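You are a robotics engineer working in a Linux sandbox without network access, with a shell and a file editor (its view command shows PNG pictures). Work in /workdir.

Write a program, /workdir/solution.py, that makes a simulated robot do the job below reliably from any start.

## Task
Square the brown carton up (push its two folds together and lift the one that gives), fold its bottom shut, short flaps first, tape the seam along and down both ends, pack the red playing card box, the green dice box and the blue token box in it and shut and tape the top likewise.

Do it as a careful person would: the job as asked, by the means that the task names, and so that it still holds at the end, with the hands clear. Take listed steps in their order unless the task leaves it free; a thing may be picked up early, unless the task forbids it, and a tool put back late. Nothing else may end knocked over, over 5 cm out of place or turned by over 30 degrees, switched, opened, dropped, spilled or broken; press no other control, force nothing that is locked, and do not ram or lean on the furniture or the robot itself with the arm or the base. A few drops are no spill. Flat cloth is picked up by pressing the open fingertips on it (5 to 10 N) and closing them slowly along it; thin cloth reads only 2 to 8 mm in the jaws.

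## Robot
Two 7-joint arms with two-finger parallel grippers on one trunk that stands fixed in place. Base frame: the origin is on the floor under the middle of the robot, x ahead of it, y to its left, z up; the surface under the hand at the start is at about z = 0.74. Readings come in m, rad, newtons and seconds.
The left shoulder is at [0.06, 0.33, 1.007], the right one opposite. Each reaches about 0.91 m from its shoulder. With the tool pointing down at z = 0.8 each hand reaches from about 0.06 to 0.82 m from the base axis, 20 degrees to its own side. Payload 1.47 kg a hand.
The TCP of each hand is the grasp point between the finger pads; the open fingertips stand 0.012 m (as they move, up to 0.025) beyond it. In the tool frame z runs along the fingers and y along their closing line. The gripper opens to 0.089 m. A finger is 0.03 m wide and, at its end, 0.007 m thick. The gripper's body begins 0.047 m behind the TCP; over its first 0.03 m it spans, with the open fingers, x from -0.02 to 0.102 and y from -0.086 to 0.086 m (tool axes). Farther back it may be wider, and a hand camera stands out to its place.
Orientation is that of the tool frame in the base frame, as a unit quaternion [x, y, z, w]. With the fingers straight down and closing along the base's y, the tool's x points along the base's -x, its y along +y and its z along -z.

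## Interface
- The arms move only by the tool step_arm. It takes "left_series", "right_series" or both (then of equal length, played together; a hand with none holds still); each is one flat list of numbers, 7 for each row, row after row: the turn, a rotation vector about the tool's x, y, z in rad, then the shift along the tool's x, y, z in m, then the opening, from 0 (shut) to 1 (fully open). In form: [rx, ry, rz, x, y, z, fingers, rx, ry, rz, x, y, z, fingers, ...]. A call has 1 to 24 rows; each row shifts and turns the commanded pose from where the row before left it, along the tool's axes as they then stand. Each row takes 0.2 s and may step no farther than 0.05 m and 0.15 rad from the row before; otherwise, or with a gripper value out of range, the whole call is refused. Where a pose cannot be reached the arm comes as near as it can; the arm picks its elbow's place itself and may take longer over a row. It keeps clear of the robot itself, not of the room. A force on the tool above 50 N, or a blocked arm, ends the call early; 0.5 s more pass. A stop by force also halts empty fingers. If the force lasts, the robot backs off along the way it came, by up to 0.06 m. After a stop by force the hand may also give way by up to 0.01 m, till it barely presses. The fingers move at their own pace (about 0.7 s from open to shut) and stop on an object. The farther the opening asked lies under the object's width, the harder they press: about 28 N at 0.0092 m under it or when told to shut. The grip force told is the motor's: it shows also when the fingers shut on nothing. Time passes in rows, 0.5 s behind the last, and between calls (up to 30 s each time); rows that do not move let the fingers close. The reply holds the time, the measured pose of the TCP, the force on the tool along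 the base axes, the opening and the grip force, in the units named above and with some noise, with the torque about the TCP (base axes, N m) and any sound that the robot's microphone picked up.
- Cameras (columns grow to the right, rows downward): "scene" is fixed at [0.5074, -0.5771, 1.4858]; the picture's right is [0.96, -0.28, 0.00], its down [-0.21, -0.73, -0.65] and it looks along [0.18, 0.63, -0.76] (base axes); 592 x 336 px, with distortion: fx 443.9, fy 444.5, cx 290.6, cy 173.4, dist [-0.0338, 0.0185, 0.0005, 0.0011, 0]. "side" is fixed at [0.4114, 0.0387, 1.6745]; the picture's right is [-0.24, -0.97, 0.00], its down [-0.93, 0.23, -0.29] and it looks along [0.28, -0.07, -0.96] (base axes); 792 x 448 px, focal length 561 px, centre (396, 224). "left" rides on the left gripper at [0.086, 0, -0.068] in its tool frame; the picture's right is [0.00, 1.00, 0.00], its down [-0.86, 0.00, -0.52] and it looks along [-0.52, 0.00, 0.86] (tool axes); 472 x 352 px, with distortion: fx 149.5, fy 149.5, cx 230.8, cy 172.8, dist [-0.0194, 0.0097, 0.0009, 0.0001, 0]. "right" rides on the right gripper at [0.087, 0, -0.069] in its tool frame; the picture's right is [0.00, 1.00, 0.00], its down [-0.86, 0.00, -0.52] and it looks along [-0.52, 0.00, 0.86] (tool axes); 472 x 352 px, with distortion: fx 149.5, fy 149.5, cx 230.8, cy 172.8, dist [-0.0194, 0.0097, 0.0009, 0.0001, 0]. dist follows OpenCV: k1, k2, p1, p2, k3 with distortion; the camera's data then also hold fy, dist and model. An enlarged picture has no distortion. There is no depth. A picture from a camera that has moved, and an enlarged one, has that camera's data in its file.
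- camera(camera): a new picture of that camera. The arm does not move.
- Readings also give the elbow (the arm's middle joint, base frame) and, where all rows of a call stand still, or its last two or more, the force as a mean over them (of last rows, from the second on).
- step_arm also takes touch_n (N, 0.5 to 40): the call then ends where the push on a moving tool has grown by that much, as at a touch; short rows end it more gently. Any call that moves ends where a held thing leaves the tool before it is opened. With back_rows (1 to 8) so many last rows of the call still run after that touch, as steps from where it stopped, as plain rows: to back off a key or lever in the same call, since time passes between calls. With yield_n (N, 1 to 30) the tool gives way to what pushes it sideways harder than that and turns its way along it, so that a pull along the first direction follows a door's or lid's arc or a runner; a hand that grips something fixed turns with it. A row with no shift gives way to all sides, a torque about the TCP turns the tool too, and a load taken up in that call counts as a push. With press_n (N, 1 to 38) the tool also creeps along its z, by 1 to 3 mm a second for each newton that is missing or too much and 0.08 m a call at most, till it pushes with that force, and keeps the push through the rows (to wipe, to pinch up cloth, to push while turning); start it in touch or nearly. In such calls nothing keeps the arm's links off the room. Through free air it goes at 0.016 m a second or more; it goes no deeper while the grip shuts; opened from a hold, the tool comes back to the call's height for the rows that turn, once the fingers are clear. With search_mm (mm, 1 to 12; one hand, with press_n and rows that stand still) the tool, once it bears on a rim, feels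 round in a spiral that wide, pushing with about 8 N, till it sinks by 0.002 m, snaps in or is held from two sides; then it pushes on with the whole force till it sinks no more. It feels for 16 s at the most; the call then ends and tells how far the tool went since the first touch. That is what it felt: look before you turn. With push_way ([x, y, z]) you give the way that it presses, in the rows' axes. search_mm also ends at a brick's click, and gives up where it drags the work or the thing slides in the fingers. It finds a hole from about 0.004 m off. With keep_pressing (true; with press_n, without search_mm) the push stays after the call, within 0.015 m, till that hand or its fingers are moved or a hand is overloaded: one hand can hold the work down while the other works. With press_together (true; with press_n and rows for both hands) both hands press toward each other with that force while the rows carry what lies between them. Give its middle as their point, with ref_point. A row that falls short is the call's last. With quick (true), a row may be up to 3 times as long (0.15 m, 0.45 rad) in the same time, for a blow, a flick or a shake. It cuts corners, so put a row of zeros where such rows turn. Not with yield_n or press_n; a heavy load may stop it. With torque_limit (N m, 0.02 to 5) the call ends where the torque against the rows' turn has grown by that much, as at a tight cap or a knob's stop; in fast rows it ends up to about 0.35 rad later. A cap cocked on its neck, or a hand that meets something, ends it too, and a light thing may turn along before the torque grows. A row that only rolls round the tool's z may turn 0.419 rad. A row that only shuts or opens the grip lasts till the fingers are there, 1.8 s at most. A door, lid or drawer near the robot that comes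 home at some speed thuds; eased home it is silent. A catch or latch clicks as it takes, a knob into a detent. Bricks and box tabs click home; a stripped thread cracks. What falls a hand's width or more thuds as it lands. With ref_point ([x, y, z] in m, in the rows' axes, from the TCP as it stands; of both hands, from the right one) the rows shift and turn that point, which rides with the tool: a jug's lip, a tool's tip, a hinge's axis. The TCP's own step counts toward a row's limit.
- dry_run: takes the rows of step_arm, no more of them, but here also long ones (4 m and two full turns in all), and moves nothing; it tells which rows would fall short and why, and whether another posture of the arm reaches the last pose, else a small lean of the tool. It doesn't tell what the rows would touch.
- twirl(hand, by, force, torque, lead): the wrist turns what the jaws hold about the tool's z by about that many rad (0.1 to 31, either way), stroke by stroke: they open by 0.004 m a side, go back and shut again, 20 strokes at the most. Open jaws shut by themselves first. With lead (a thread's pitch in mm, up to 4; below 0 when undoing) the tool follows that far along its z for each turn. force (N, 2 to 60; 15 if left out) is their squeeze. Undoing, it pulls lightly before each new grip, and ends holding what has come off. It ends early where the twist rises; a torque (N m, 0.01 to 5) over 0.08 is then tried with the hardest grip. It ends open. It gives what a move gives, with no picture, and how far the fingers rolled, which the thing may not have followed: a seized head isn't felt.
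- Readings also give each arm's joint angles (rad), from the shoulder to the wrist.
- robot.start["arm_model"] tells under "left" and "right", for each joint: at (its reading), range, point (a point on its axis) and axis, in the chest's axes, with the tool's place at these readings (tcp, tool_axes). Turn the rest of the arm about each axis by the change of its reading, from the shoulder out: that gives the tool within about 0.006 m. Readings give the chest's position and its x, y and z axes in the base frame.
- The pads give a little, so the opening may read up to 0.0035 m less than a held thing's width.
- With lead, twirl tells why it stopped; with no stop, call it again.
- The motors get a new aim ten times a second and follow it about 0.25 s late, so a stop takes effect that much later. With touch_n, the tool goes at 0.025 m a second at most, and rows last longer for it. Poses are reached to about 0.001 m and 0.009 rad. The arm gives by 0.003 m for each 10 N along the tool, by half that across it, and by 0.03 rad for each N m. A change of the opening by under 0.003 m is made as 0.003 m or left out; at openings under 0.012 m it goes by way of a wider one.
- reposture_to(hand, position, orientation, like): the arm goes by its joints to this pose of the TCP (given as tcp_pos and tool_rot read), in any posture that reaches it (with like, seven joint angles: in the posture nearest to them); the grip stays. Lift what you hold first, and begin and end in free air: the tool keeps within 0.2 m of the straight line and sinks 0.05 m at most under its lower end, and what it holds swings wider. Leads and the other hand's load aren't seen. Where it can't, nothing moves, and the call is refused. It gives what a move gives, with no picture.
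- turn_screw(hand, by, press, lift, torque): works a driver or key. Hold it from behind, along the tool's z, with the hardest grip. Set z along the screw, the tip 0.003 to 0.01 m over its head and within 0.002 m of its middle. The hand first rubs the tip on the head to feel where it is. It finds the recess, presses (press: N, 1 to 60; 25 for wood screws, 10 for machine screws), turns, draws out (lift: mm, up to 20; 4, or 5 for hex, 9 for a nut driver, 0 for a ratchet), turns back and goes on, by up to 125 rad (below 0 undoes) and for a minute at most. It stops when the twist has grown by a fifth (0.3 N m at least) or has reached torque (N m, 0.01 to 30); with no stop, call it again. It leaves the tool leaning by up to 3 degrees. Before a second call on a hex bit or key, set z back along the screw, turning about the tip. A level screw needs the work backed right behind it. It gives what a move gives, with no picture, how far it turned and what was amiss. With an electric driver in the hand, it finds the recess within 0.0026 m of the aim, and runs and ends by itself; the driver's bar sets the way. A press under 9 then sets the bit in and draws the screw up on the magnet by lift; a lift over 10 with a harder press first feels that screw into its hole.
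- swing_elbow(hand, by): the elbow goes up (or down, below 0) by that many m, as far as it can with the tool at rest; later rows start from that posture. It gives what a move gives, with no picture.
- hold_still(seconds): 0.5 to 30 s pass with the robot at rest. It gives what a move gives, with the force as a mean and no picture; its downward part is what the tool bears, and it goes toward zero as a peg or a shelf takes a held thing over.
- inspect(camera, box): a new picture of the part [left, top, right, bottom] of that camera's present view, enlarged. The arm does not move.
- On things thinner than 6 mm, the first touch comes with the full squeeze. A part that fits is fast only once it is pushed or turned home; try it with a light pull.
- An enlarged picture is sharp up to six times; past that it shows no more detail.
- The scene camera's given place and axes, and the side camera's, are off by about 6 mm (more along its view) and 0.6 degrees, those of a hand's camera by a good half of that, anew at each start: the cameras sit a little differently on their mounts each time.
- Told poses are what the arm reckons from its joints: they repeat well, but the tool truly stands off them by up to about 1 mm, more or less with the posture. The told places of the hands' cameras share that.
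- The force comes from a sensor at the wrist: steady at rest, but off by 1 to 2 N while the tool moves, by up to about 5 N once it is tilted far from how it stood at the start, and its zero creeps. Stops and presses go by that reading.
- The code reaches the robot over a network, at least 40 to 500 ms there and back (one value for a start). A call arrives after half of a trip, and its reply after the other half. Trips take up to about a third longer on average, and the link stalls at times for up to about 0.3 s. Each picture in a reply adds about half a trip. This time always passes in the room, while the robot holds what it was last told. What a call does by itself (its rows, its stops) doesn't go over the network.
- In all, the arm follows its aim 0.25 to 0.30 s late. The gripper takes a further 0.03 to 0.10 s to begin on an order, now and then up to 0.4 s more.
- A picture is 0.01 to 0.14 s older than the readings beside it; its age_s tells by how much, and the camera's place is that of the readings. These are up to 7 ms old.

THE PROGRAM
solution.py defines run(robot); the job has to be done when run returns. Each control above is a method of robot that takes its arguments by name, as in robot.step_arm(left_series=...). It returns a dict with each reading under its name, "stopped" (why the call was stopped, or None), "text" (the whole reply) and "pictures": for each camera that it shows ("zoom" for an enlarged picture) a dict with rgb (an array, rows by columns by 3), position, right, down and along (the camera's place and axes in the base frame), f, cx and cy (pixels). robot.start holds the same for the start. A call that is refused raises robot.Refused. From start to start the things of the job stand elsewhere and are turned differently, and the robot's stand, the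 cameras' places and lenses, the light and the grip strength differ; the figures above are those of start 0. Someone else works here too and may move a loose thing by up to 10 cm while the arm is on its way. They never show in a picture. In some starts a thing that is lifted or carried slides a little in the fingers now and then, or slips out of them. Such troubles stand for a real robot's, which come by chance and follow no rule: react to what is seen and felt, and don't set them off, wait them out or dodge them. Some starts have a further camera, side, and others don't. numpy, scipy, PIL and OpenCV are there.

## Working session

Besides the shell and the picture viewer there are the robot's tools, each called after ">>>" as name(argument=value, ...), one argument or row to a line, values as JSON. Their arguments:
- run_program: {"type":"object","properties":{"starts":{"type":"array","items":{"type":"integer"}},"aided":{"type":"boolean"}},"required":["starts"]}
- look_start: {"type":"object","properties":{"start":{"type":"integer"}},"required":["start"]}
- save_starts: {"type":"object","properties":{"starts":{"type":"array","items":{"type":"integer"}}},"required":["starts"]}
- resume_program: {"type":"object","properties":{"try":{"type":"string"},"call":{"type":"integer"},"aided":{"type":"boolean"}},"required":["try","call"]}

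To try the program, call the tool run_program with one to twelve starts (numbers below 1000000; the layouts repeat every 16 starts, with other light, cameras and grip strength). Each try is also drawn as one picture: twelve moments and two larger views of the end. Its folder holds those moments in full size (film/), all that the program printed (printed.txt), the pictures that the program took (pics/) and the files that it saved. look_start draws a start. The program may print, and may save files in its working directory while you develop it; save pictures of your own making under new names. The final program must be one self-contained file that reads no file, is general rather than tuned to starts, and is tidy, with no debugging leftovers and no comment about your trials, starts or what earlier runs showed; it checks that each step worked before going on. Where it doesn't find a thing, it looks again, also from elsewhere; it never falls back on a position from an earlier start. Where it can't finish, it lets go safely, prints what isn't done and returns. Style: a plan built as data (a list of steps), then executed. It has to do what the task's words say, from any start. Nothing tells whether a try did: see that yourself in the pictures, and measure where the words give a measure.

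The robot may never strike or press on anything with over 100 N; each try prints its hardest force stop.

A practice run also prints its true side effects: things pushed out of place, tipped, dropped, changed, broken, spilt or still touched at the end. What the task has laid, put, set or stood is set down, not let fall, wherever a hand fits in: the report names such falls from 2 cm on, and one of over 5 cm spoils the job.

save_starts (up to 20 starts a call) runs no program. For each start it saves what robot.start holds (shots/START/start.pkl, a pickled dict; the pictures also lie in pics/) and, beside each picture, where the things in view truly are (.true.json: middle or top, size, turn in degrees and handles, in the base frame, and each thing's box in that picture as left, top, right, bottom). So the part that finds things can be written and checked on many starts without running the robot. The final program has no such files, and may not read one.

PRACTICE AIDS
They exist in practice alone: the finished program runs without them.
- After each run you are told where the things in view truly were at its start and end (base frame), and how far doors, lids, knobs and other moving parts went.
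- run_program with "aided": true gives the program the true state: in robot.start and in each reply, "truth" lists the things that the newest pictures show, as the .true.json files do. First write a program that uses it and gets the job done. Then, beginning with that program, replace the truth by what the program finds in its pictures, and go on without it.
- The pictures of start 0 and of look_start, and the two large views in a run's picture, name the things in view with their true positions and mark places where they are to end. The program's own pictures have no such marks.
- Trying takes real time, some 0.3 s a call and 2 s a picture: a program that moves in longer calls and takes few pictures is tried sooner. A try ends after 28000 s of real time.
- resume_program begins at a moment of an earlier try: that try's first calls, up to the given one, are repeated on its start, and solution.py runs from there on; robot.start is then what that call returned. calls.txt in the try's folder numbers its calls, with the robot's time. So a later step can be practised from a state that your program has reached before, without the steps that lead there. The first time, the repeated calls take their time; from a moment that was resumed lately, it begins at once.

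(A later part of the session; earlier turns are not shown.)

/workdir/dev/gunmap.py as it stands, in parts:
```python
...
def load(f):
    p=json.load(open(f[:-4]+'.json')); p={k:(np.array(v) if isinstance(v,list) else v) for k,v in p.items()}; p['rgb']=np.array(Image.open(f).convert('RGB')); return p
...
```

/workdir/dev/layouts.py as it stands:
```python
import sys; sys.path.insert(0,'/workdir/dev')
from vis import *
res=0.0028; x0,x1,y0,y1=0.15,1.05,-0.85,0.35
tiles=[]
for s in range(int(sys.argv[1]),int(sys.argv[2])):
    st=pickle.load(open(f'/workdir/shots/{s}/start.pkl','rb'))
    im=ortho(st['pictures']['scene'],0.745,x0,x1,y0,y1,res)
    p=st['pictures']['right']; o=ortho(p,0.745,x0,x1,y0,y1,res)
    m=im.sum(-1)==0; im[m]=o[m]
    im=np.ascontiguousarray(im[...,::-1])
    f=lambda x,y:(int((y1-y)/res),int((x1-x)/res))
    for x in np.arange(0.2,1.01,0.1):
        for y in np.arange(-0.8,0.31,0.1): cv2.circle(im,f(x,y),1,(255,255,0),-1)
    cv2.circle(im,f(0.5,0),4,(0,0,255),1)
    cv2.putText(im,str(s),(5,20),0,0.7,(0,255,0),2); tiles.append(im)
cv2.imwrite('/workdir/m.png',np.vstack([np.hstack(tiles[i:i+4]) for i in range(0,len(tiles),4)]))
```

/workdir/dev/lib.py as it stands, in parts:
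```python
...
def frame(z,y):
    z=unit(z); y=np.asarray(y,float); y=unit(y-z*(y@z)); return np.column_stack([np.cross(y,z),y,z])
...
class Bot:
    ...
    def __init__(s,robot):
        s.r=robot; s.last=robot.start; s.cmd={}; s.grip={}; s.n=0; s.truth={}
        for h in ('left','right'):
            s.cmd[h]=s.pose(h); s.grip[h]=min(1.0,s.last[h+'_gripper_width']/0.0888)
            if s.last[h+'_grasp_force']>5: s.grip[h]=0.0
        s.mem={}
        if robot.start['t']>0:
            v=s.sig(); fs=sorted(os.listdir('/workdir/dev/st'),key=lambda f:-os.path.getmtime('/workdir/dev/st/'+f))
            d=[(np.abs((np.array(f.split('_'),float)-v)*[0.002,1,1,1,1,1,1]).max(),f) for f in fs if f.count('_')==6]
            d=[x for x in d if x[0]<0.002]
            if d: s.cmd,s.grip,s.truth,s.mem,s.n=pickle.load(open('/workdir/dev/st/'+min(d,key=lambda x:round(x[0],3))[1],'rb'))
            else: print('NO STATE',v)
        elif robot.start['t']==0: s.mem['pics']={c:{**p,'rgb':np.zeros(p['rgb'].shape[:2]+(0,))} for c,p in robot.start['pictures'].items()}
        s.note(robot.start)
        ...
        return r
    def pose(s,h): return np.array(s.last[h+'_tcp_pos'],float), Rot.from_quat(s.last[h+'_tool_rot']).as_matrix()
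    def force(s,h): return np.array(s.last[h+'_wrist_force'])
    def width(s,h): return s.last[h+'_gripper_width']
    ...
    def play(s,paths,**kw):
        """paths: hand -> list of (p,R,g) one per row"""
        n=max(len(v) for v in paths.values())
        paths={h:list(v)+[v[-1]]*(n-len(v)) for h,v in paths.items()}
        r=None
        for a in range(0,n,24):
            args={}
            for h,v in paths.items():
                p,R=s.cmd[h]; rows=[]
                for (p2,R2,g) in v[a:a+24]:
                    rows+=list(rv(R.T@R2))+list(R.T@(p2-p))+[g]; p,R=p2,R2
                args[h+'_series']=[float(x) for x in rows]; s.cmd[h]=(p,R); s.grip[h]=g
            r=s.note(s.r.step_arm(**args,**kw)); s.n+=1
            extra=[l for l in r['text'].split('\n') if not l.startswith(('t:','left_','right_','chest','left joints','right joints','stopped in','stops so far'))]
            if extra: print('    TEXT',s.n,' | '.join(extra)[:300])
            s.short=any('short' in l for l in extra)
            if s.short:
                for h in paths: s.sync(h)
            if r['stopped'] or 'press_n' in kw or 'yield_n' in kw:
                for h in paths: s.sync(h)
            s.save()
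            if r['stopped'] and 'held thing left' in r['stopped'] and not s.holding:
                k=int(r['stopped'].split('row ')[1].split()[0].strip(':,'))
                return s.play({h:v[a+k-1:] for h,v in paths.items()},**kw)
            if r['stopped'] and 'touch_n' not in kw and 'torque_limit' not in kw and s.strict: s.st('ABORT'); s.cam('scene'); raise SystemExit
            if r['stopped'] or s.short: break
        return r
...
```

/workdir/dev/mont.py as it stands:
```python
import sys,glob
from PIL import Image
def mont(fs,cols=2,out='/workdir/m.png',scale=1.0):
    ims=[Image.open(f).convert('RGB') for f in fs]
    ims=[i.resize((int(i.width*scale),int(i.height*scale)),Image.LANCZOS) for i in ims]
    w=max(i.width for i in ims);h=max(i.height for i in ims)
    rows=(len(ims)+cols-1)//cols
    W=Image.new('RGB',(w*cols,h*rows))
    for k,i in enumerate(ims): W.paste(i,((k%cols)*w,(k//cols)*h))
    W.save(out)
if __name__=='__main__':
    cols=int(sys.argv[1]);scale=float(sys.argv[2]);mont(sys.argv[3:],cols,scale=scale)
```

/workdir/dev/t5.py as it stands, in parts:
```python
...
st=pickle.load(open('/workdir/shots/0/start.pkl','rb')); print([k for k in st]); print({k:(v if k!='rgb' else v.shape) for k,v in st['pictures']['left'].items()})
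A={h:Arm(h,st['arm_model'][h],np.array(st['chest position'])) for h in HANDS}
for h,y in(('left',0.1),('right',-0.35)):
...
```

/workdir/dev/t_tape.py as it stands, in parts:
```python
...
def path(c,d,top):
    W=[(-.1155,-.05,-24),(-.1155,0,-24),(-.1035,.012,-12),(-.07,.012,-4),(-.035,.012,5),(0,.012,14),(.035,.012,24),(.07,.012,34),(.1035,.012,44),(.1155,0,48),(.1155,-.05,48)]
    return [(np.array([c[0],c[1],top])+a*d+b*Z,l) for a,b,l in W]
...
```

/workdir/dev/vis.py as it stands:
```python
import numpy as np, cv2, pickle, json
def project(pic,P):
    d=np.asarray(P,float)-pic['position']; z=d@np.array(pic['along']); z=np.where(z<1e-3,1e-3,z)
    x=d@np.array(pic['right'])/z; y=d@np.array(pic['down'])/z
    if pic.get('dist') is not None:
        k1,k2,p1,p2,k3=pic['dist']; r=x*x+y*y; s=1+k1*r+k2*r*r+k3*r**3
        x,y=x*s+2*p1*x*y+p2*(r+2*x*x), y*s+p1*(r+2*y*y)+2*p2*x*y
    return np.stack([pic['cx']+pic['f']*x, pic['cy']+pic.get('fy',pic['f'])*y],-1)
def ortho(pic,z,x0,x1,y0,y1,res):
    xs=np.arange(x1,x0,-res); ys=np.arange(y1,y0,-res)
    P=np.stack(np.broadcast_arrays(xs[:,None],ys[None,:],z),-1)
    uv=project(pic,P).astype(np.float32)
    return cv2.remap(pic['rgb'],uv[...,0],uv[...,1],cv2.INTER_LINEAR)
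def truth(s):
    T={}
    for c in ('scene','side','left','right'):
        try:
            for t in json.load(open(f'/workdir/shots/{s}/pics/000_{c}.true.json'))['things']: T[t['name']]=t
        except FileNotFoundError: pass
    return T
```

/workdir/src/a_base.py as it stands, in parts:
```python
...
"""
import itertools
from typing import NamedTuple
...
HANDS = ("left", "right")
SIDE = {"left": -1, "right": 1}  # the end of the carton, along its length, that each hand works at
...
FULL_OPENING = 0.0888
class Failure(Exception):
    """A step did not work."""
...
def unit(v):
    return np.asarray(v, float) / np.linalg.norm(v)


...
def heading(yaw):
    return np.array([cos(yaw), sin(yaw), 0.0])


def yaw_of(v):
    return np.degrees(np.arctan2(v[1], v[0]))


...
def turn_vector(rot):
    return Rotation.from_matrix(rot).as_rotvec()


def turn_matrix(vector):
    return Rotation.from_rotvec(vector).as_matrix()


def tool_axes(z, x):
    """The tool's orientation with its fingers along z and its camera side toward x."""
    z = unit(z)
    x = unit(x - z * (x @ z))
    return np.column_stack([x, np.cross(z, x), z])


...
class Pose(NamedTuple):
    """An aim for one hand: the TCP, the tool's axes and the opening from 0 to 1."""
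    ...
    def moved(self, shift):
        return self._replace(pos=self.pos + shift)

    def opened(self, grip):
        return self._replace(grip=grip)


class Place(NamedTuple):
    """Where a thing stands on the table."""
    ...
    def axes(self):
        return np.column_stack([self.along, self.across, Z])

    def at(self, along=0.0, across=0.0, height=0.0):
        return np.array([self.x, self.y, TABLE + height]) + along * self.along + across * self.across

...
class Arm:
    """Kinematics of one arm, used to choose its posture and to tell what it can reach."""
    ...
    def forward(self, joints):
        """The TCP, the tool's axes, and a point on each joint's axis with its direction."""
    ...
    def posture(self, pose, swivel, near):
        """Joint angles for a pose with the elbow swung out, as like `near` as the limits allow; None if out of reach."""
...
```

```bash
cd /workdir; python dev/layouts.py 0 16; python - <<'E'
import sys; sys.path.insert(0,'/workdir/dev')
from vis import *
for s in range(16):
    T=truth(s)
    o=[]
    for k in ('brown carton','red playing card box','green dice box','blue token box','red tape gun'):
        t=T.get(k); o.append('%5.2f %5.2f %4.0f'%(t['centre'][0],t['centre'][1],t['yaw']) if t else ' '*16)
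    oth=[k for k in T if not k.startswith('brown') and k not in('red playing card box','green dice box','blue token box','red tape gun')]
    print('%2d'%s,' | '.join(o),[(k[:10],T[k].get('centre',[0,0])[:2]) for k in oth][:3])
E
```

```text
 0                  |  0.48  0.17  -72 |  0.48  0.07 -134 |  0.68  0.16 -164 |                  []
 1  0.52 -0.14  -77 |  0.49  0.04  119 |  0.60  0.04  -63 |  0.72  0.15 -128 |  0.60 -0.49   10 []
 2  0.47  0.00  -71 |  0.65  0.16  170 |  0.75  0.11   84 |  0.44  0.17  110 |                  []
 3  0.45 -0.32  -99 |  0.49 -0.08 -160 |  0.71 -0.18   62 |  0.64 -0.09 -127 |  0.51 -0.68   -8 [('valve spoo', [0.307, -0.804]), ('white wash', [0.387, -0.824])]
 4  0.50 -0.10  -89 |  0.51  0.10 -150 |  0.65  0.08  -76 |  0.76  0.02 -145 |  0.54 -0.43   11 []
 5                  |  0.52 -0.11 -139 |  0.62 -0.17  142 |  0.71 -0.19   94 |  0.49 -0.65    1 []
 6  0.46 -0.30 -119 |  0.38 -0.05  -79 |  0.52 -0.08 -114 |  0.69 -0.06  115 |                  []
 7  0.56 -0.33 -104 |  0.38 -0.23  163 |  0.51 -0.16  175 |  0.62 -0.10 -142 |  0.40 -0.65    0 []
 8  0.57 -0.18 -101 |  0.60 -0.01   71 |  0.81 -0.02  -66 |  0.71  0.01   79 |                  []
 9  0.55 -0.09  -97 |  0.44  0.09  177 |  0.59  0.08 -167 |  0.70  0.14   75 |  0.72 -0.46  -10 [('valve spoo', [0.561, -0.615])]
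10  0.50 -0.20 -112 |  0.50 -0.03   31 |  0.72 -0.21   66 |  0.66 -0.10  173 |                  []
11  0.68 -0.15  -91 |  0.43 -0.04  155 |  0.65  0.01  151 |  0.78  0.00  -75 |                  []
12  0.56 -0.10  -63 |  0.44  0.13   11 |  0.56  0.09   60 |  0.65  0.13 -141 |                  []
13                  |  0.39 -0.04  166 |  0.52 -0.04  166 |  0.65  0.00   64 |  0.48 -0.53   15 []
14  0.48 -0.12  -60 |  0.49  0.09   79 |  0.61  0.09 -105 |  0.71  0.04  151 |                  []
15  0.65 -0.11  -75 |  0.54  0.13    7 |  0.48  0.01  -42 |  0.67  0.13   62 |                  []
```

View /workdir/m.png

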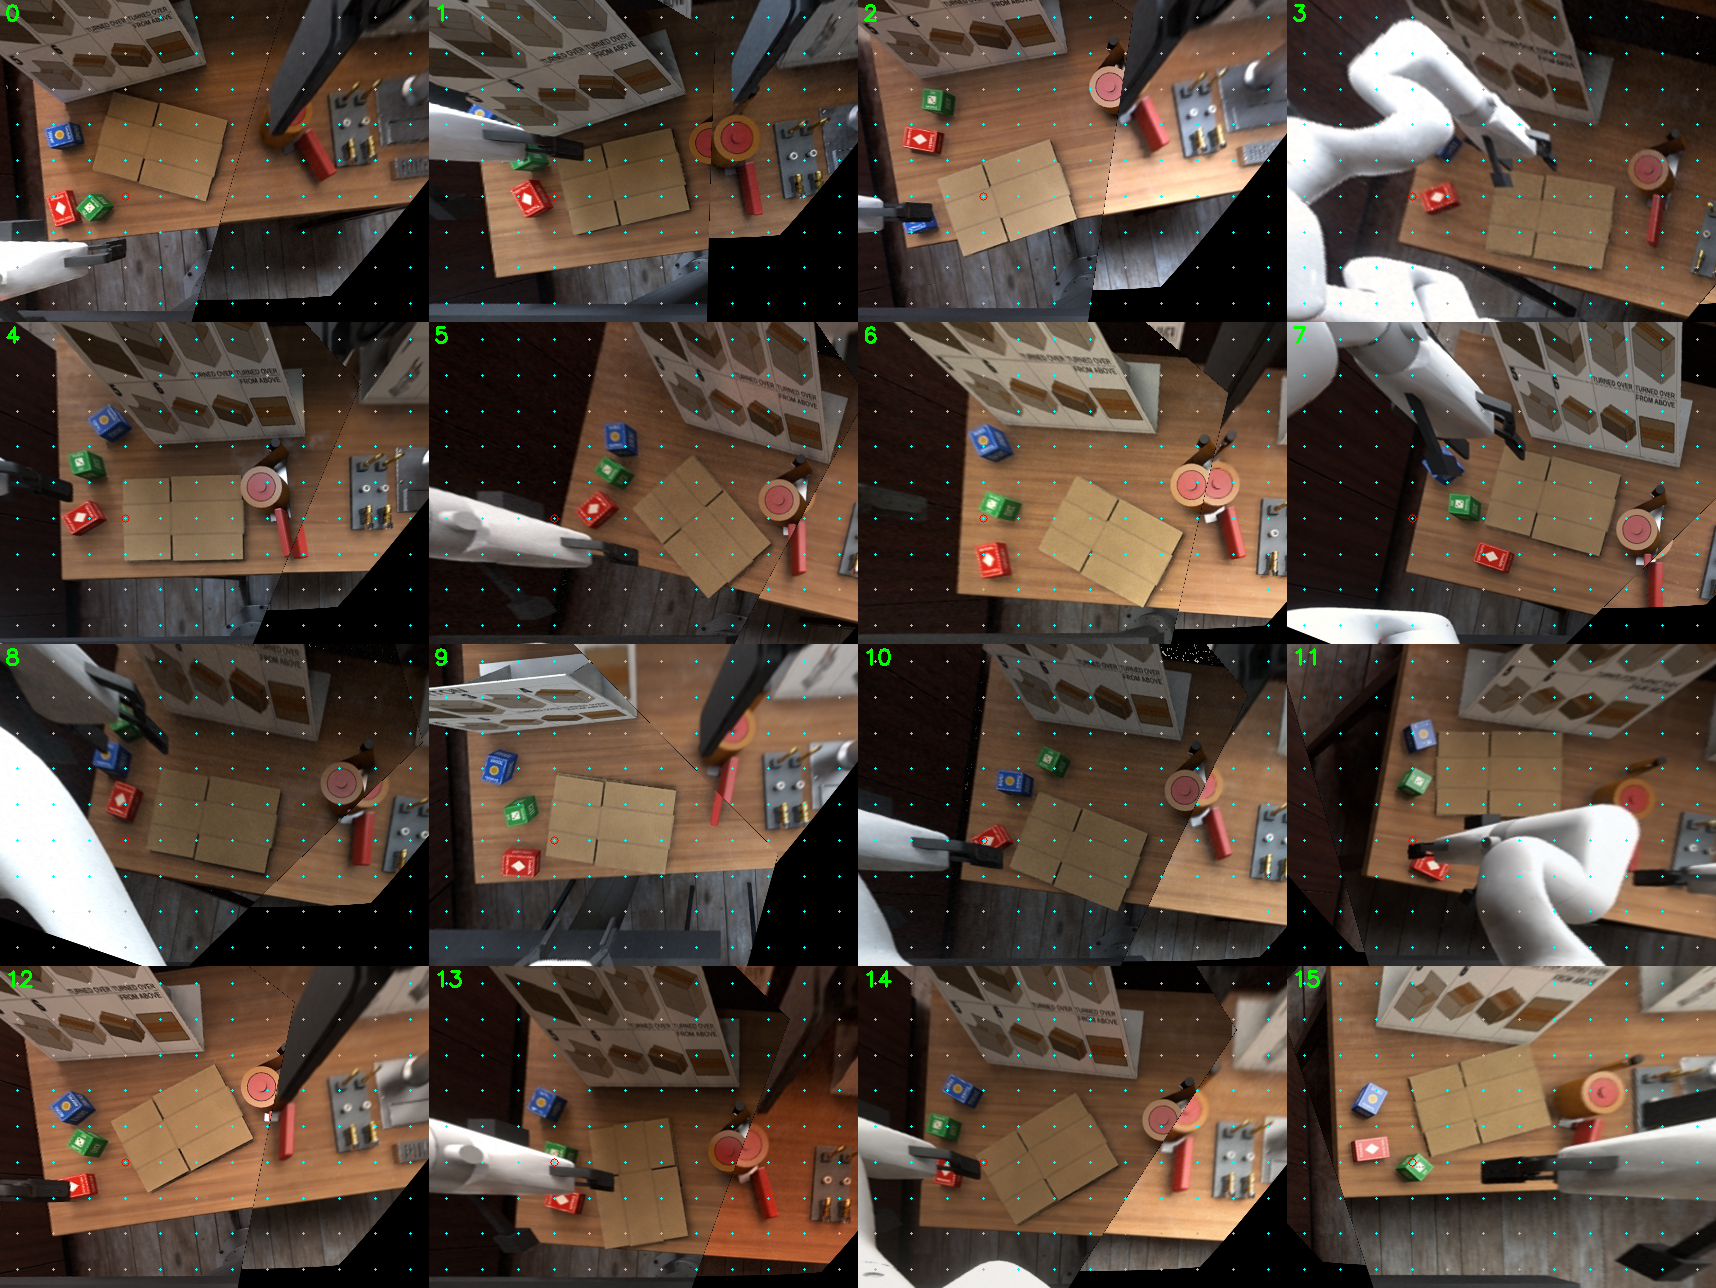

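```bash
cd /workdir; python - <<'E'
import pickle,glob,json
from PIL import Image
for s in range(16):
    st=pickle.load(open(f'shots/{s}/start.pkl','rb'))
    p=st['pictures']
    print(s,st['chest position'],st['left_tcp_pos'],st['right_tcp_pos'],round(p['left']['f'],1),round(p['right']['f'],1),p['left']['rgb'].shape,p['scene']['rgb'].shape,list(p), st['left_joint angles'][6],st['right_joint angles'][6])
for f in sorted(glob.glob('runs/*/pics/*zoom*.png'))[-40::5]:
    j=json.load(open(f[:-4]+'.json')); print(f,Image.open(f).size,{k:j[k] for k in j if k in('f','cx','cy','box')})
print(j)
E
head -20 runs/037_start9/calls.txt | cut -c1-200; tail -3 runs/037_start9/calls.txt | cut -c1-200; grep -h "TEXT" runs/*/printed.txt | sed 's/TEXT [0-9]*//' | sed 's/[0-9.]\+/N/g' | sort | uniq -c | sort -rn | head -20 | cut -c1-260
```

```text
0 [-0.0002, -0.0, 1.007] [0.4258, 0.1813, 1.0799] [0.4244, -0.1844, 1.0516] 149.5 149.5 (352, 472, 3) (336, 592, 3) ['scene', 'right', 'left', 'side'] -2.513 -2.553
1 [0.0, 0.0001, 1.007] [0.4396, 0.1447, 1.0409] [0.5725, -0.3162, 0.9798] 149.5 149.5 (352, 472, 3) (336, 592, 3) ['scene', 'right', 'left', 'side'] -2.625 -2.578
2 [-0.0, 0.0002, 1.0069] [0.4194, 0.1959, 1.0448] [0.4493, -0.1089, 1.0502] 149.5 149.5 (352, 472, 3) (336, 592, 3) ['scene', 'right', 'left', 'side'] -2.271 -2.621
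3 [0.0, 0.0002, 1.0072] [0.4627, -0.0176, 1.0569] [0.4043, -0.5222, 1.0389] 149.5 149.5 (352, 472, 3) (336, 592, 3) ['scene', 'right', 'left', 'side'] -2.414 2.459
4 [-0.0, -0.0003, 1.007] [0.4218, 0.1902, 1.028] [0.4563, -0.1981, 1.0549] 149.5 149.5 (352, 472, 3) (336, 592, 3) ['scene', 'right', 'left', 'side'] -2.499 -2.421
5 [-0.0001, 0.0001, 1.007] [0.4628, -0.006, 1.0413] [0.3249, -0.4378, 1.0124] 149.5 149.5 (352, 472, 3) (336, 592, 3) ['scene', 'right', 'left', 'side'] -2.416 2.421
6 [-0.0001, -0.0, 1.0069] [0.4629, -0.0016, 1.067] [0.4126, -0.3674, 1.0823] 149.5 149.5 (352, 472, 3) (336, 592, 3) ['scene', 'right', 'left', 'side'] -2.428 -2.548
7 [0.0001, 0.0, 1.0069] [0.4629, -0.0049, 1.0454] [0.4574, -0.4494, 1.0362] 149.5 149.5 (352, 472, 3) (336, 592, 3) ['scene', 'right', 'left', 'side'] -2.421 2.639
8 [-0.0002, -0.0, 1.007] [0.454, 0.0892, 1.0038] [0.5159, -0.3296, 1.0179] 149.5 149.5 (352, 472, 3) (336, 592, 3) ['scene', 'right', 'left', 'side'] -2.597 -2.665
9 [0.0001, 0.0001, 1.0071] [0.4266, 0.179, 1.0159] [0.5346, -0.2283, 0.9837] 149.5 149.5 (352, 472, 3) (336, 592, 3) ['scene', 'right', 'left', 'side'] -2.505 -2.358
10 [0.0, 0.0, 1.0071] [0.4571, 0.0744, 1.0168] [0.3849, -0.3474, 1.0827] 149.5 149.5 (352, 472, 3) (336, 592, 3) ['scene', 'right', 'left', 'side'] -2.573 -2.368
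11 [0.0001, -0.0003, 1.0071] [0.4447, 0.1286, 0.9813] [0.3897, -0.2491, 1.0523] 149.5 149.5 (352, 472, 3) (336, 592, 3) ['scene', 'right', 'left', 'side'] -2.627 -2.534
12 [-0.0001, 0.0, 1.007] [0.435, 0.1585, 1.0061] [0.4195, -0.1958, 1.0622] 149.5 149.5 (352, 472, 3) (336, 592, 3) ['scene', 'right', 'left', 'side'] -2.63 -2.311
13 [-0.0002, 0.0001, 1.0069] [0.3867, 0.0602, 1.0571] [0.3933, -0.3622, 1.0449] 149.5 149.5 (352, 472, 3) (336, 592, 3) ['scene', 'right', 'left', 'side'] -2.457 2.599
14 [-0.0001, -0.0, 1.0068] [0.4514, 0.1008, 1.0308] [0.4093, -0.2159, 1.0523] 149.5 149.5 (352, 472, 3) (336, 592, 3) ['scene', 'right', 'left', 'side'] -2.613 -2.311
15 [-0.0, -0.0001, 1.007] [0.4439, 0.1312, 1.0638] [0.4268, -0.1797, 1.0799] 149.5 149.5 (352, 472, 3) (336, 592, 3) ['scene', 'right', 'left', 'side'] -2.618 -2.32
runs/003_start15/pics/002_zoom.png (592, 335) {'f': 3232.6, 'cx': 175.9, 'cy': 821.6}
runs/004_start15/pics/012_zoom.png (592, 335) {'f': 1095.2, 'cx': 93.4, 'cy': 287.6}
runs/005_start15/pics/004_zoom.png (792, 448) {'f': 1415.0, 'cx': 418.3, 'cy': -81.2}
runs/007_start9/pics/006_zoom.png (592, 335) {'f': 2148.8, 'cx': 1035.5, 'cy': -278.2}
runs/011_start9/pics/003_zoom.png (472, 351) {'f': 318.9, 'cx': 238.7, 'cy': 176.3}
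runs/015_start4/pics/007_zoom.png (472, 351) {'f': 628.4, 'cx': 368.4, 'cy': 104.7}
runs/016_start4/pics/009_zoom.png (472, 351) {'f': 497.5, 'cx': 240.3, 'cy': 176.5}
runs/019_start4/pics/027_zoom.png (472, 351) {'f': 765.0, 'cx': 116.3, 'cy': 360.0}
{'position': [0.5495, -0.1477, 0.9513], 'right': [-0.9991, -0.0425, 0.0006], 'down': [-0.0218, 0.5025, -0.8643], 'along': [0.0364, -0.8635, -0.503], 'f': 765.0, 'cx': 116.3, 'cy': 360.0, 'age_s': 0.04}
1 3.9 s reposture_to
2 7.7 s reposture_to
3 10.2 s step_arm
4 12.8 s step_arm
5 14.1 s step_arm
6 15.4 s step_arm
7 16.7 s step_arm
8 17.9 s step_arm
9 19.2 s step_arm
10 20.5 s step_arm
11 22.2 s step_arm
12 23.9 s step_arm
13 25.7 s step_arm
14 27.0 s step_arm
15 30.7 s step_arm
16 33.5 s step_arm
17 35.5 s step_arm
18 37.1 s step_arm
19 39.0 s step_arm
20 40.7 s step_arm
119 246.2 s camera
120 248.8 s step_arm
121 248.9 s camera
     12      stops so far: N, the hardest at N N
      7      right hand out of reach, approached as far as the arm can: row N (row N: the arm would meet the robot's body; short by N m and N rad)
      7      heard: rip
      6      right hand out of reach, approached as far as the arm can: row N (row N: joint N at its end (N is at the shoulder); short by N m and N rad)
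      6      heard: rip, rip
      3      heard: snap
      2      left hand out of reach, approached as far as the arm can: row N (row N: joint N at its end (N is at the shoulder); short by N m and N rad)
      2      heard: rip, rip, rip
      1      the right forearm leant on something, up to N N | heard: rip | hardest press of base, trunk or arm so far: N N
      1      right hand out of reach, approached as far as the arm can: row N (row N: the arm would meet the robot's body; short by N m and N rad) | heard: rip
      1      right hand out of reach, approached as far as the arm can: row N (row N: the arm is stretched; short by N m and N rad)
      1      heard: snap, rip
      1      heard: rip, rip, rip, rip
```

```bash
cd /workdir; cat > src/b_rig.py <<'E'


class View:
    """A picture, with the geometry of the camera that took it."""

    def __init__(self, rgb, position, axes, focal, centre):
        self.rgb = rgb
        self.position = np.asarray(position, float)
        self.axes = np.asarray(axes, float)
        self.focal = focal
        self.centre = np.asarray(centre, float)

    @classmethod
    def of(cls, picture):
        return cls(picture["rgb"], picture["position"], [picture[key] for key in ("right", "down", "along")],
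                   picture["f"], (picture["cx"], picture["cy"]))

    @property
    def size(self):
        return np.array(self.rgb.shape[1::-1])

    def seen_from(self, pose):
        """The same view in the axes of a tool."""
        return View(self.rgb, (self.position - pose.pos) @ pose.rot, self.axes @ pose.rot, self.focal, self.centre)

    def carried_by(self, pose):
        """A view given in a tool's axes, in the base frame."""
        return View(self.rgb, pose.pos + pose.rot @ self.position, self.axes @ pose.rot.T, self.focal, self.centre)

    def project(self, points):
        local = (np.asarray(points) - self.position) @ self.axes.T
        return self.centre + self.focal * local[..., :2] / np.maximum(local[..., 2:], 1e-3)


class Rig:
    """The robot: it takes its hands along paths of poses, and pictures with their cameras."""

    def __init__(self, robot):
        self.robot = robot
        self.reading = dict(robot.start)
        self.arms = {hand: Arm(hand, robot.start["arm_model"][hand], np.array(robot.start["chest position"])) for hand in HANDS}
        self.aim = {hand: self.measured(hand, 1.0) for hand in HANDS}
        self.lens = {hand: View.of(robot.start["pictures"][hand]).seen_from(self.aim[hand]) for hand in HANDS}
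        self.lens_shift = {hand: np.zeros(3) for hand in HANDS}
        self.holding = dict.fromkeys(HANDS)
        self.sounds = []

    def call(self, name, **arguments):
        reply = getattr(self.robot, name)(**arguments)
        self.reading.update(reply)
        for line in re.findall(r"heard: (.*)", reply["text"]):
            self.sounds += re.findall(r"\w+", line)
        return reply

    def measured(self, hand, grip=None):
        rot = Rotation.from_quat(self.reading[hand + "_tool_rot"]).as_matrix()
        return Pose(np.array(self.reading[hand + "_tcp_pos"]), rot, self.aim[hand].grip if grip is None else grip)

    def force(self, hand):
        return np.array(self.reading[hand + "_wrist_force"])

    def width(self, hand):
        return self.reading[hand + "_gripper_width"]

    def joints(self, hand):
        return np.array(self.reading[hand + "_joint angles"])

    def move(self, step=0.04, turn=0.13, rest=0, touch=None, **ways):
        """Takes hands through their poses, in time with each other. True where a touch ended the move."""
        ways = {hand: way if isinstance(way, list) else [way] for hand, way in ways.items()}
        paths = {hand: [self.aim[hand]] for hand in ways}
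        for goals in zip(*ways.values()):
            legs = [(path, path[-1], goal.pos - path[-1].pos, turn_vector(path[-1].rot.T @ goal.rot), goal.grip)
                    for path, goal in zip(paths.values(), goals)]
            count = int(np.ceil(max(max(np.linalg.norm(shift) / step, np.linalg.norm(twist) / turn, 1.0)
                                    for _, _, shift, twist, _ in legs) - 1e-6))
            for path, start, shift, twist, grip in legs:
                path += [Pose(start.pos + shift * share, start.rot @ turn_matrix(twist * share), grip)
                         for share in np.arange(1, count + 1) / count]
        return self.play({hand: path[1:] + path[-1:] * rest for hand, path in paths.items()}, touch)

    def play(self, paths, touch):
        arguments = {"touch_n": touch} if touch else {}
        while any(paths.values()):
            for hand, path in paths.items():
                rows = []
                for pose in path[:24]:
                    last, self.aim[hand] = self.aim[hand], pose
                    rows += [*turn_vector(last.rot.T @ pose.rot), *(pose.pos - last.pos) @ last.rot, pose.grip]
                arguments[hand + "_series"] = [float(number) for number in rows]
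            reply = self.call("step_arm", **arguments)
            stop, done = reply["stopped"], 24
            if stop or "out of reach" in reply["text"]:
                self.aim.update({hand: self.measured(hand) for hand in paths})
                if not stop:
                    raise Failure("a hand cannot reach its place")
                if "held thing left" not in stop:
                    if touch and "touch" in stop:
                        return True
                    raise Failure("the arm was stopped: " + stop)
                if any(self.holding[hand] for hand in paths):
                    raise Failure("what the hand held has slipped out")
                row = re.search(r"row (\d+)", stop)
                done = int(row.group(1)) if row else 24
                if done < len(next(iter(paths.values()))):
                    return self.move(step=0.02, touch=touch, **{hand: path[done:] for hand, path in paths.items()})
                return self.move(step=0.02, touch=touch, **{hand: path[-1] for hand, path in paths.items()})
            paths = {hand: path[done:] for hand, path in paths.items()}
        return False

    def shift(self, hand, by, **options):
        return self.move(**{hand: self.aim[hand].moved(by)}, **options)

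    def grip(self, **openings):
        self.move(**{hand: self.aim[hand].opened(grip) for hand, grip in openings.items()})

    def settle(self, *hands):
        """In free air: takes the measured pose as the start of the next move, which then makes up for any drift."""
        self.aim.update({hand: self.measured(hand) for hand in hands})

    def reposture(self, hand, pose, swivel=20, near=None):
        """In free air: goes to a pose by the joints, with the elbow swung out and the wrist clear of its stops."""
        arm = self.arms[hand]
        joints = arm.posture(pose, swivel, self.joints(hand) if near is None else np.array(near))
        if joints is None:
            raise Failure("a hand cannot reach its place")
        start = self.joints(hand)
        for parts in (1, 2, 4):
            try:
                for share in np.arange(1, parts + 1) / parts:
                    like = start + share * (joints - start)
                    pos, rot = (pose.pos, pose.rot) if share == 1 else arm.forward(like)[:2]
                    pos = np.r_[pos[:2], max(pos[2], min(pose.pos[2], self.aim[hand].pos[2]))]
                    stop = self.call("reposture_to", hand=hand, position=pos.tolist(), like=like.tolist(),
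                                     orientation=Rotation.from_matrix(rot).as_quat().tolist())["stopped"]
                    self.settle(hand)
                    if stop:
                        raise Failure("the arm was stopped: " + stop)
                return
            except self.robot.Refused:
                start = self.joints(hand)
        raise Failure("the arm finds no way to its next posture")

    def picture(self, hand, points=None, margin=0.0):
        """A new picture from a hand's camera, enlarged to show the given points with a margin around them."""
        pose = self.measured(hand)
        lens = self.lens[hand].carried_by(pose)
        low, high = np.zeros(2), lens.size
        if points is not None:
            around = np.asarray(points)[:, None] + margin * np.array([X, Y, -X, -Y])
            pixels = lens.project(around.reshape(-1, 3))
            low = np.clip(pixels.min(0) - 4, 0, lens.size - 40)
            high = np.clip(pixels.max(0) + 4, low + 40, lens.size)
        reply = self.call("inspect", camera=hand, box=[int(edge) for edge in (*low, *high)])
        view = View.of(reply["pictures"]["zoom"])
        view.position += pose.rot @ self.lens_shift[hand]
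        view.pose = self.measured(hand, self.width(hand) / FULL_OPENING)
        return view
E
sed -i 's/^import itertools$/import itertools\nimport re/' src/a_base.py
cat > dev/build.py <<'E'
"""usage: build.py [final] | [scratch.py] [key=value ...]   -> /workdir/solution.py"""
import sys,glob
src=''.join(open(f).read() for f in sorted(glob.glob('/workdir/src/*.py')))
args=sys.argv[1:]
if args!=['final']:
    cfg=dict(a.split('=',1) for a in args if '=' in a)
    src+='\n\nCFG=%r\n'%cfg+open('/workdir/dev/harness.py').read()
    for a in args:
        if '=' not in a: src+='\n'+open('/workdir/dev/'+a).read()
open('/workdir/solution.py','w').write(src); compile(src,'solution.py','exec')
E
cat > dev/harness.py <<'E'
import pickle, os, sys, time
np.set_printoptions(precision=4, suppress=True, linewidth=170)
TRUTH={}; SEEN={}; COUNT=[0]; SHOTS=[]
def _note(r):
    for t in r.get('truth') or []:
        k=t['name'].replace('brown carton ',''); TRUTH[k]=t; SEEN[k]=COUNT[0]
_call=Rig.call
def _call2(s,name,**a):
    r=_call(s,name,**a); COUNT[0]+=1; _note(r)
    extra=[l for l in r['text'].split('\n') if not l.startswith(('t:','left_','right_','chest','left joints','right joints','stops so far'))] if name in('step_arm','reposture_to','swing_elbow') else []
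    if extra: print('    TEXT',COUNT[0],' | '.join(extra)[:260])
    return r
Rig.call=_call2
def keep(tag,views,**more):
    """save views with the truth for offline work"""
    pickle.dump(dict(tag=tag,views=[dict(v.__dict__,pose=tuple(v.pose)) for v in views],truth={k:t for k,t in TRUTH.items() if SEEN[k]>=COUNT[0]-len(views)},all=dict(TRUTH),**more),open('shot_%04d_%s.pkl'%(COUNT[0],tag),'wb'))
E
cat > dev/x_survey.py <<'E'
def run(robot):
    rig=Rig(robot); _note(robot.start)
    P=dict(left=Pose(np.array([0.48,0.10,1.12]),tool_axes(-Z,Y),1.0),right=Pose(np.array([0.48,-0.52,1.12]),tool_axes(-Z,-Y),1.0))
    rig.move(**{h:rig.aim[h].moved(Z*(1.1-rig.aim[h].pos[2])) for h in HANDS})
    for h in ('right','left'): rig.reposture(h,P[h]); print(h,np.round(rig.joints(h),2),rig.reading['t'])
    keep('survey',[rig.picture(h) for h in HANDS])
    V=[]
    for h in HANDS:
        p=rig.measured(h); V.append(rig.picture(h,[p.pos+p.rot@np.array([x,y,z]) for x in(-.015,.015) for y in(-.052,.052) for z in(-0.0,.015)]))
    keep('tips',V)
    T=TRUTH['brown carton']; c=Place(*T['centre'][:2],T['yaw'])
    m=c.at(0.07); m[0]=min(m[0],0.55)
    P={h:Pose(m+SIDE[h]*0.15*Y*-1+0.30*Z,tool_axes(-Z,-SIDE[h]*Y),1.0) for h in HANDS}
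    rig.move(**P)
    keep('flat',[rig.picture(h,[c.at(a,b) for a in(-.1,.24) for b in(-.116,.116)],0.03) for h in HANDS])
    V=[]
    for h in HANDS:
        p=rig.measured(h); V.append(rig.picture(h,[p.pos+p.rot@np.array([x,y,z]) for x in(-.015,.015) for y in(-.052,.052) for z in(-0.0,.015)]))
    keep('tips',V)
    print(rig.reading['t'])
E
python dev/build.py x_survey.py
```

```text
(no output)
```

>>> run_program(
  starts=[0,13],
  aided=true,
)

```text
start 0: the program crashed; ended at 14 s after 7 calls; force stops 0; side effects: none; picture: runs/038_start0/film.png
truly, at the start (base frame, m): red playing card box middle [0.478, 0.166, 0.75], turned -72.0 degrees; brown carton inside top [0.633, -0.021, 0.813], turned -105.0 degrees; green dice box middle [0.481, 0.071, 0.758], turned -134.0 degrees; blue token box middle [0.679, 0.16, 0.756], turned -164.0 degrees; brown carton back bottom flap middle [0.557, -0.146, 0.751], turned to 0.0 degrees (shut 90.0, open 0.0); brown carton right bottom flap middle [0.553, -0.176, 0.744], turned to -0.0 degrees (shut 90.0, open 0.0); brown carton back wall middle [0.636, -0.167, 0.751], turned to 178.0 degrees (shut 90.0, open 0.0); brown carton right wall middle [0.628, -0.196, 0.744], turned to 2.0 degrees (shut 90.0, open 0.0); brown carton front bottom flap middle [0.593, -0.01, 0.742], turned to 0.0 degrees (shut 90.0, open 0.0); brown carton left bottom flap middle [0.605, 0.018, 0.748], turned to 0.0 degrees (shut 90.0, open 0.0); brown carton right top flap middle [0.703, -0.216, 0.744], turned to -0.0 degrees (shut 90.0, open 0.0); brown carton back top flap middle [0.714, -0.188, 0.751], turned to 0.0 degrees (shut 90.0, open 0.0); brown carton left wall middle [0.679, -0.002, 0.748], turned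 to 2.0 degrees (shut 90.0, open 0.0)
truly, at the end (base frame, m): red playing card box middle [0.478, 0.166, 0.75], turned -72.0 degrees; brown carton inside top [0.633, -0.021, 0.813], turned -105.0 degrees; green dice box middle [0.481, 0.071, 0.758], turned -134.0 degrees; blue token box middle [0.679, 0.16, 0.756], turned -164.0 degrees; valve spool middle [0.613, -0.607, 0.764], turned -84.0 degrees; brown carton left bottom flap middle [0.605, 0.018, 0.748], turned to 0.0 degrees (shut 90.0, open 0.0); valve spool middle [0.619, -0.659, 0.764], turned -84.0 degrees; brown carton front bottom flap middle [0.593, -0.01, 0.742], turned to 0.0 degrees (shut 90.0, open 0.0); red tape gun middle [0.665, -0.447, 0.769], turned 30.0 degrees; white washer middle [0.695, -0.598, 0.758], turned 96.0 degrees; brown carton left wall middle [0.679, -0.002, 0.748], turned to 2.0 degrees (shut 90.0, open 0.0); white washer middle [0.701, -0.65, 0.758], turned 96.0 degrees; brown carton back bottom flap middle [0.557, -0.146, 0.751], turned to 0.0 degrees (shut 90.0, open 0.0)
truly, parts that move: brown carton back bottom flap turns from 90 (shut) to 0 (open) degrees: 0 at the start, 0 to 0 on the way, 0 at the end; brown carton right bottom flap turns from 90 (shut) to 0 (open) degrees: -0 at the start, -0 to -0 on the way, -0 at the end; brown carton back wall turns from 90 (shut) to 0 (open) degrees: 178 at the start, 178 to 178 on the way, 178 at the end; brown carton right wall turns from 90 (shut) to 0 (open) degrees: 2 at the start, 2 to 2 on the way, 2 at the end; brown carton front bottom flap turns from 90 (shut) to 0 (open) degrees: 0 at the start, 0 to 0 on the way, 0 at the end; brown carton left bottom flap turns from 90 (shut) to 0 (open) degrees: 0 at the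 start, 0 to 0 on the way, 0 at the end; brown carton right top flap turns from 90 (shut) to 0 (open) degrees: -0 at the start, -0 to -0 on the way, -0 at the end; brown carton back top flap turns from 90 (shut) to 0 (open) degrees: 0 at the start, 0 to 0 on the way, 0 at the end
right [ 1.01 -0.19 -1.29  1.64 -0.19  1.56  1.3 ] 6.3
left [ 2.27 -0.22 -1.6   1.57 -0.22  1.57  2.24] 12.6
Traceback (most recent call last):
  File "solution.py", line 395, in run
    T=TRUTH['brown carton']; c=Place(*T['centre'][:2],T['yaw'])
      ~~~~~^^^^^^^^^^^^^^^^
KeyError: 'brown carton'

start 13: the program ran to its end; ended at 14 s after 12 calls; force stops 0; side effects: none; picture: runs/038_start13/film.png
truly, at the start (base frame, m): red playing card box middle [0.392, -0.042, 0.75], turned 166.0 degrees; brown carton inside top [0.502, -0.193, 0.813], turned -171.0 degrees; green dice box middle [0.515, -0.038, 0.758], turned 166.0 degrees; blue token box middle [0.654, 0.0, 0.756], turned 64.0 degrees; brown carton back top flap middle [0.384, -0.335, 0.751], turned to 0.0 degrees (shut 90.0, open 0.0); brown carton back wall middle [0.371, -0.255, 0.751], turned to 178.0 degrees (shut 90.0, open 0.0); brown carton front top flap middle [0.522, -0.312, 0.742], turned to 0.0 degrees (shut 90.0, open 0.0); red tape gun middle [0.484, -0.533, 0.769], turned 15.0 degrees; brown carton left top flap middle [0.551, -0.304, 0.748], turned to 0.0 degrees (shut 90.0, open 0.0); brown carton back bottom flap middle [0.357, -0.174, 0.751], turned to 0.0 degrees (shut 90.0, open 0.0); brown carton left wall middle [0.538, -0.227, 0.748], turned to 2.0 degrees (shut 90.0, open 0.0); brown carton front bottom flap middle [0.496, -0.152, 0.742], turned to 0.0 degrees (shut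 90.0, open 0.0); brown carton left bottom flap middle [0.526, -0.151, 0.748], turned to 0.0 degrees (shut 90.0, open 0.0)
truly, at the end (base frame, m): brown carton middle [0.509, -0.232, 0.742], turned -171.0 degrees; red playing card box middle [0.392, -0.042, 0.75], turned 166.0 degrees; brown carton inside top [0.502, -0.193, 0.813], turned -171.0 degrees; green dice box middle [0.515, -0.038, 0.758], turned 166.0 degrees; blue token box middle [0.654, 0.0, 0.756], turned 64.0 degrees; brown carton back top flap middle [0.384, -0.335, 0.751], turned to 0.0 degrees (shut 90.0, open 0.0); red tape gun middle [0.484, -0.533, 0.769], turned 15.0 degrees; brown carton front bottom flap middle [0.496, -0.152, 0.742], turned to 0.0 degrees (shut 90.0, open 0.0); brown carton left bottom flap middle [0.526, -0.151, 0.748], turned to 0.0 degrees (shut 90.0, open 0.0); brown carton back bottom flap middle [0.357, -0.174, 0.751], turned to 0.0 degrees (shut 90.0, open 0.0); brown carton front top flap middle [0.522, -0.312, 0.742], turned to 0.0 degrees (shut 90.0, open 0.0); brown carton left top flap middle [0.551, -0.304, 0.748], turned to 0.0 degrees (shut 90.0, open 0.0); brown carton back wall middle [0.371, -0.255, 0.751], turned to 178.0 degrees (shut 90.0, open 0.0); brown carton left wall middle [0.538, -0.227, 0.748], turned to 2.0 degrees (shut 90.0, open 0.0); leaflet middle [0.807, -0.313, 0.873], turned -90.0 degrees
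truly, parts that move: brown carton back top flap turns from 90 (shut) to 0 (open) degrees: 0 at the start, 0 to 0 on the way, 0 at the end; brown carton back wall turns from 90 (shut) to 0 (open) degrees: 178 at the start, 178 to 178 on the way, 178 at the end; brown carton front top flap turns from 90 (shut) to 0 (open) degrees: 0 at the start, 0 to 0 on the way, 0 at the end; brown carton left top flap turns from 90 (shut) to 0 (open) degrees: 0 at the start, 0 to 0 on the way, 0 at the end; brown carton back bottom flap turns from 90 (shut) to 0 (open) degrees: 0 at the start, 0 to 0 on the way, 0 at the end; brown carton left wall turns from 90 (shut) to 0 (open) degrees: 2 at the start, 2 to 2 on the way, 2 at the end; brown carton front bottom flap turns from 90 (shut) to 0 (open) degrees: 0 at the start, 0 to 0 on the way, 0 at the end; brown carton left bottom flap turns from 90 (shut) to 0 (open) degrees: 0 at the start, 0 to 0 on the way, 0 at the end
right [-2.04  0.29  1.83  1.65 -0.28  1.57  1.37] 3.6
left [-0.88  0.2   1.53  1.57 -0.2   1.56  2.22] 9.8
13.4
```

```bash
cd /workdir; ls runs/038_start13 runs/038_start13/pics; python dev/mont.py 4 1 runs/038_start13/pics/*zoom.png; python - <<'E'
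import pickle,glob
d=pickle.load(open(sorted(glob.glob('/workdir/runs/038_start13/shot*'))[-2],'rb')); print(d['all'].get('leaflet'), list(d['all']))
E
```

```text
runs/038_start13:
calls.txt
film
film.png
pics
printed.txt
shot_0005_survey.pkl
shot_0007_tips.pkl
shot_0010_flat.pkl
shot_0012_tips.pkl
solution.py

runs/038_start13/pics:
000_left.json
000_left.png
000_right.json
000_right.png
000_scene.json
000_scene.png
000_side.json
000_side.png
005_zoom.json
005_zoom.png
006_zoom.json
006_zoom.png
007_zoom.json
007_zoom.png
008_zoom.json
008_zoom.png
010_zoom.json
010_zoom.png
011_zoom.json
011_zoom.png
012_zoom.json
012_zoom.png
013_zoom.json
013_zoom.png
{'name': 'leaflet', 'centre': [0.807, -0.313, 0.873], 'size': [0.42, 0.193, 0.265], 'yaw': -90.0, 'tilt': 0, 'foot_top_z': [0.74, 1.005]} ['red playing card box', 'inside', 'green dice box', 'blue token box', 'back top flap', 'back wall', 'front top flap', 'red tape gun', 'left top flap', 'back bottom flap', 'left wall', 'front bottom flap', 'left bottom flap', 'faucet lever', 'white washer', 'valve spool', 'brown carton', 'leaflet']
```

View /workdir/m.png

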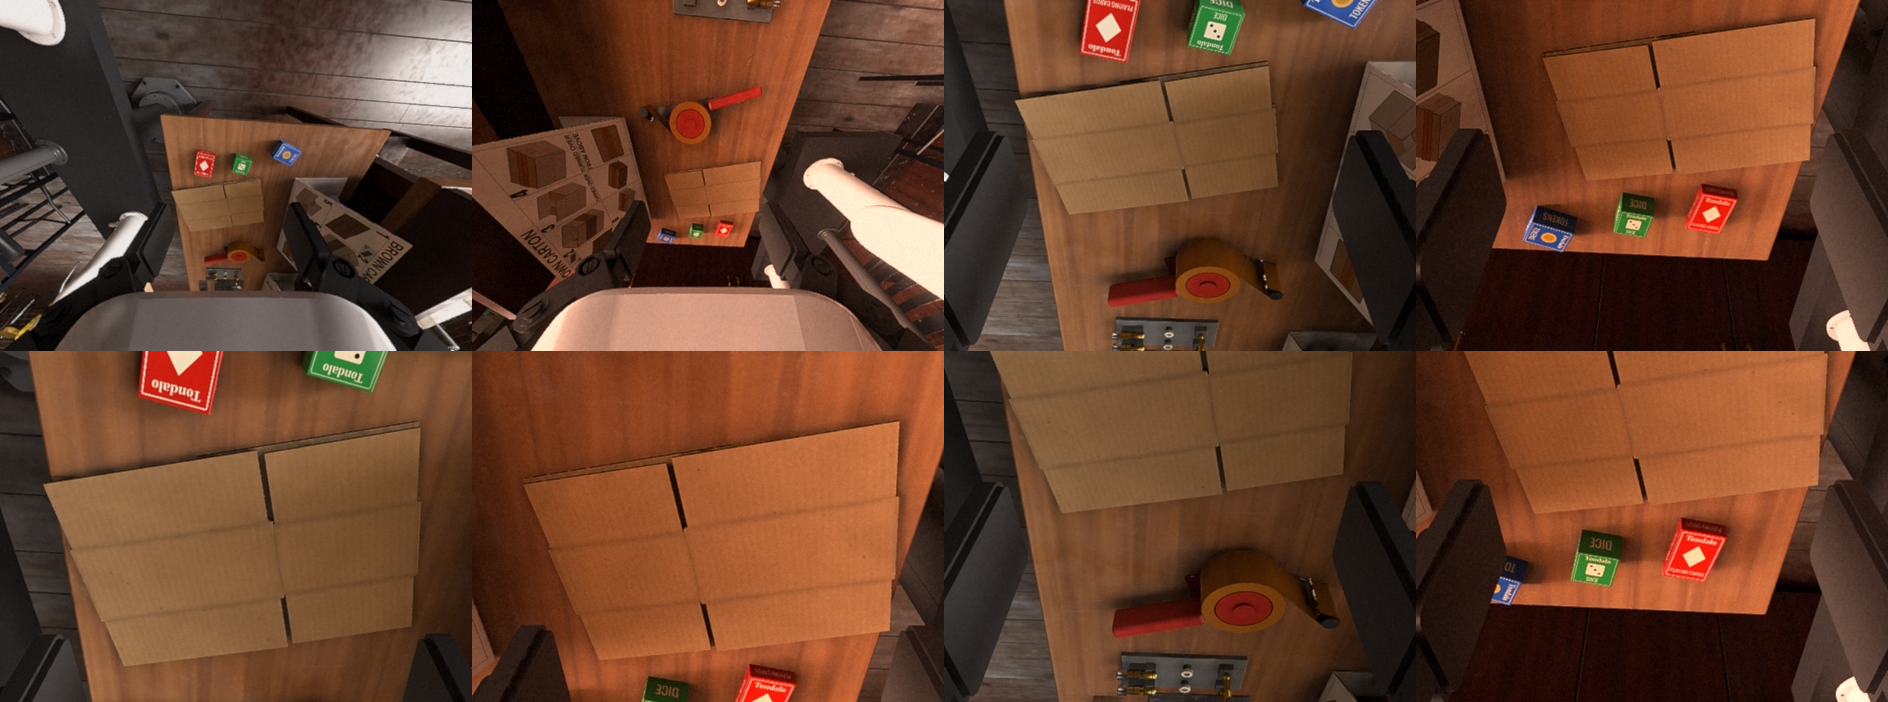

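```bash
cd /workdir; cat > dev/x_survey.py <<'E'
def run(robot):
    rig=Rig(robot); _note(robot.start)
    P=dict(left=Pose(np.array([0.48,0.02,1.12]),tool_axes(-Z,Y),1.0),right=Pose(np.array([0.48,-0.48,1.12]),tool_axes(-Z,-Y),1.0))
    rig.move(**{h:rig.aim[h].moved(Z*(1.1-rig.aim[h].pos[2])) for h in HANDS})
    for h in ('right','left'): rig.reposture(h,P[h],near=[0.3*SIDE[h],-0.3,-0.5*SIDE[h],2,0,1.3,0])
    keep('survey',[rig.picture(h) for h in HANDS],body={h:robot.start['pictures'][h]['rgb'] for h in HANDS})
    T=TRUTH['left wall']; u=np.cross(Z,T['axis']); u=unit(u*[1,1,0]); F=TRUTH['front bottom flap']; u=-unit(np.array(F['axis'])*[1,1,0]); o=np.array(F['pivot'])+0.0455*np.cross(Z,u)
    c=Place(o[0],o[1],yaw_of(u))
    m=c.at(0.07); m[0]=min(m[0],0.55); V=[]
    for turn,z,d in ((40,0.32,0.13),(0,0.2,0.13),(-40,0.32,0.13)):
        rig.move(**{h:Pose(m-SIDE[h]*d*Y+z*Z,tool_axes(-Z,heading(-SIDE[h]*(90+turn))),1.0) for h in HANDS})
        V+=[rig.picture(h,[c.at(a,b) for a in(-.1,.24) for b in(-.116,.116)],0.02) for h in HANDS]
    keep('flat',V)
    rig.move(right=Pose(np.array([0.48,-0.48,1.08]),tool_axes(-Z,-Y),1.0),left=Pose(np.array([0.48,0.02,1.08]),tool_axes(-Z,Y),1.0))
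    T=TRUTH['red tape gun']; g=Place(*T['centre'][:2],T['yaw'])
    rig.move(right=Pose(g.at(-0.055,-0.016,0.0315+0.15),tool_axes(-Z*cos(46)+g.along*sin(46),g.along),0.55))
    keep('gun',[rig.picture('right',[g.at(a,b,0.03) for a in(-.16,.16) for b in(-.065,.065)],0.02)])
    for k in ('red playing card box','green dice box','blue token box'):
        p=np.array(TRUTH[k]['centre']); rig.move(left=Pose(np.array([min(p[0],0.58),p[1],0.92]),tool_axes(-Z,Y),1.0))
        keep(k.split()[0],[rig.picture('left',[p],0.08)])
    print(rig.reading['t'])
E
python dev/build.py x_survey.py
```

```text
(no output)
```

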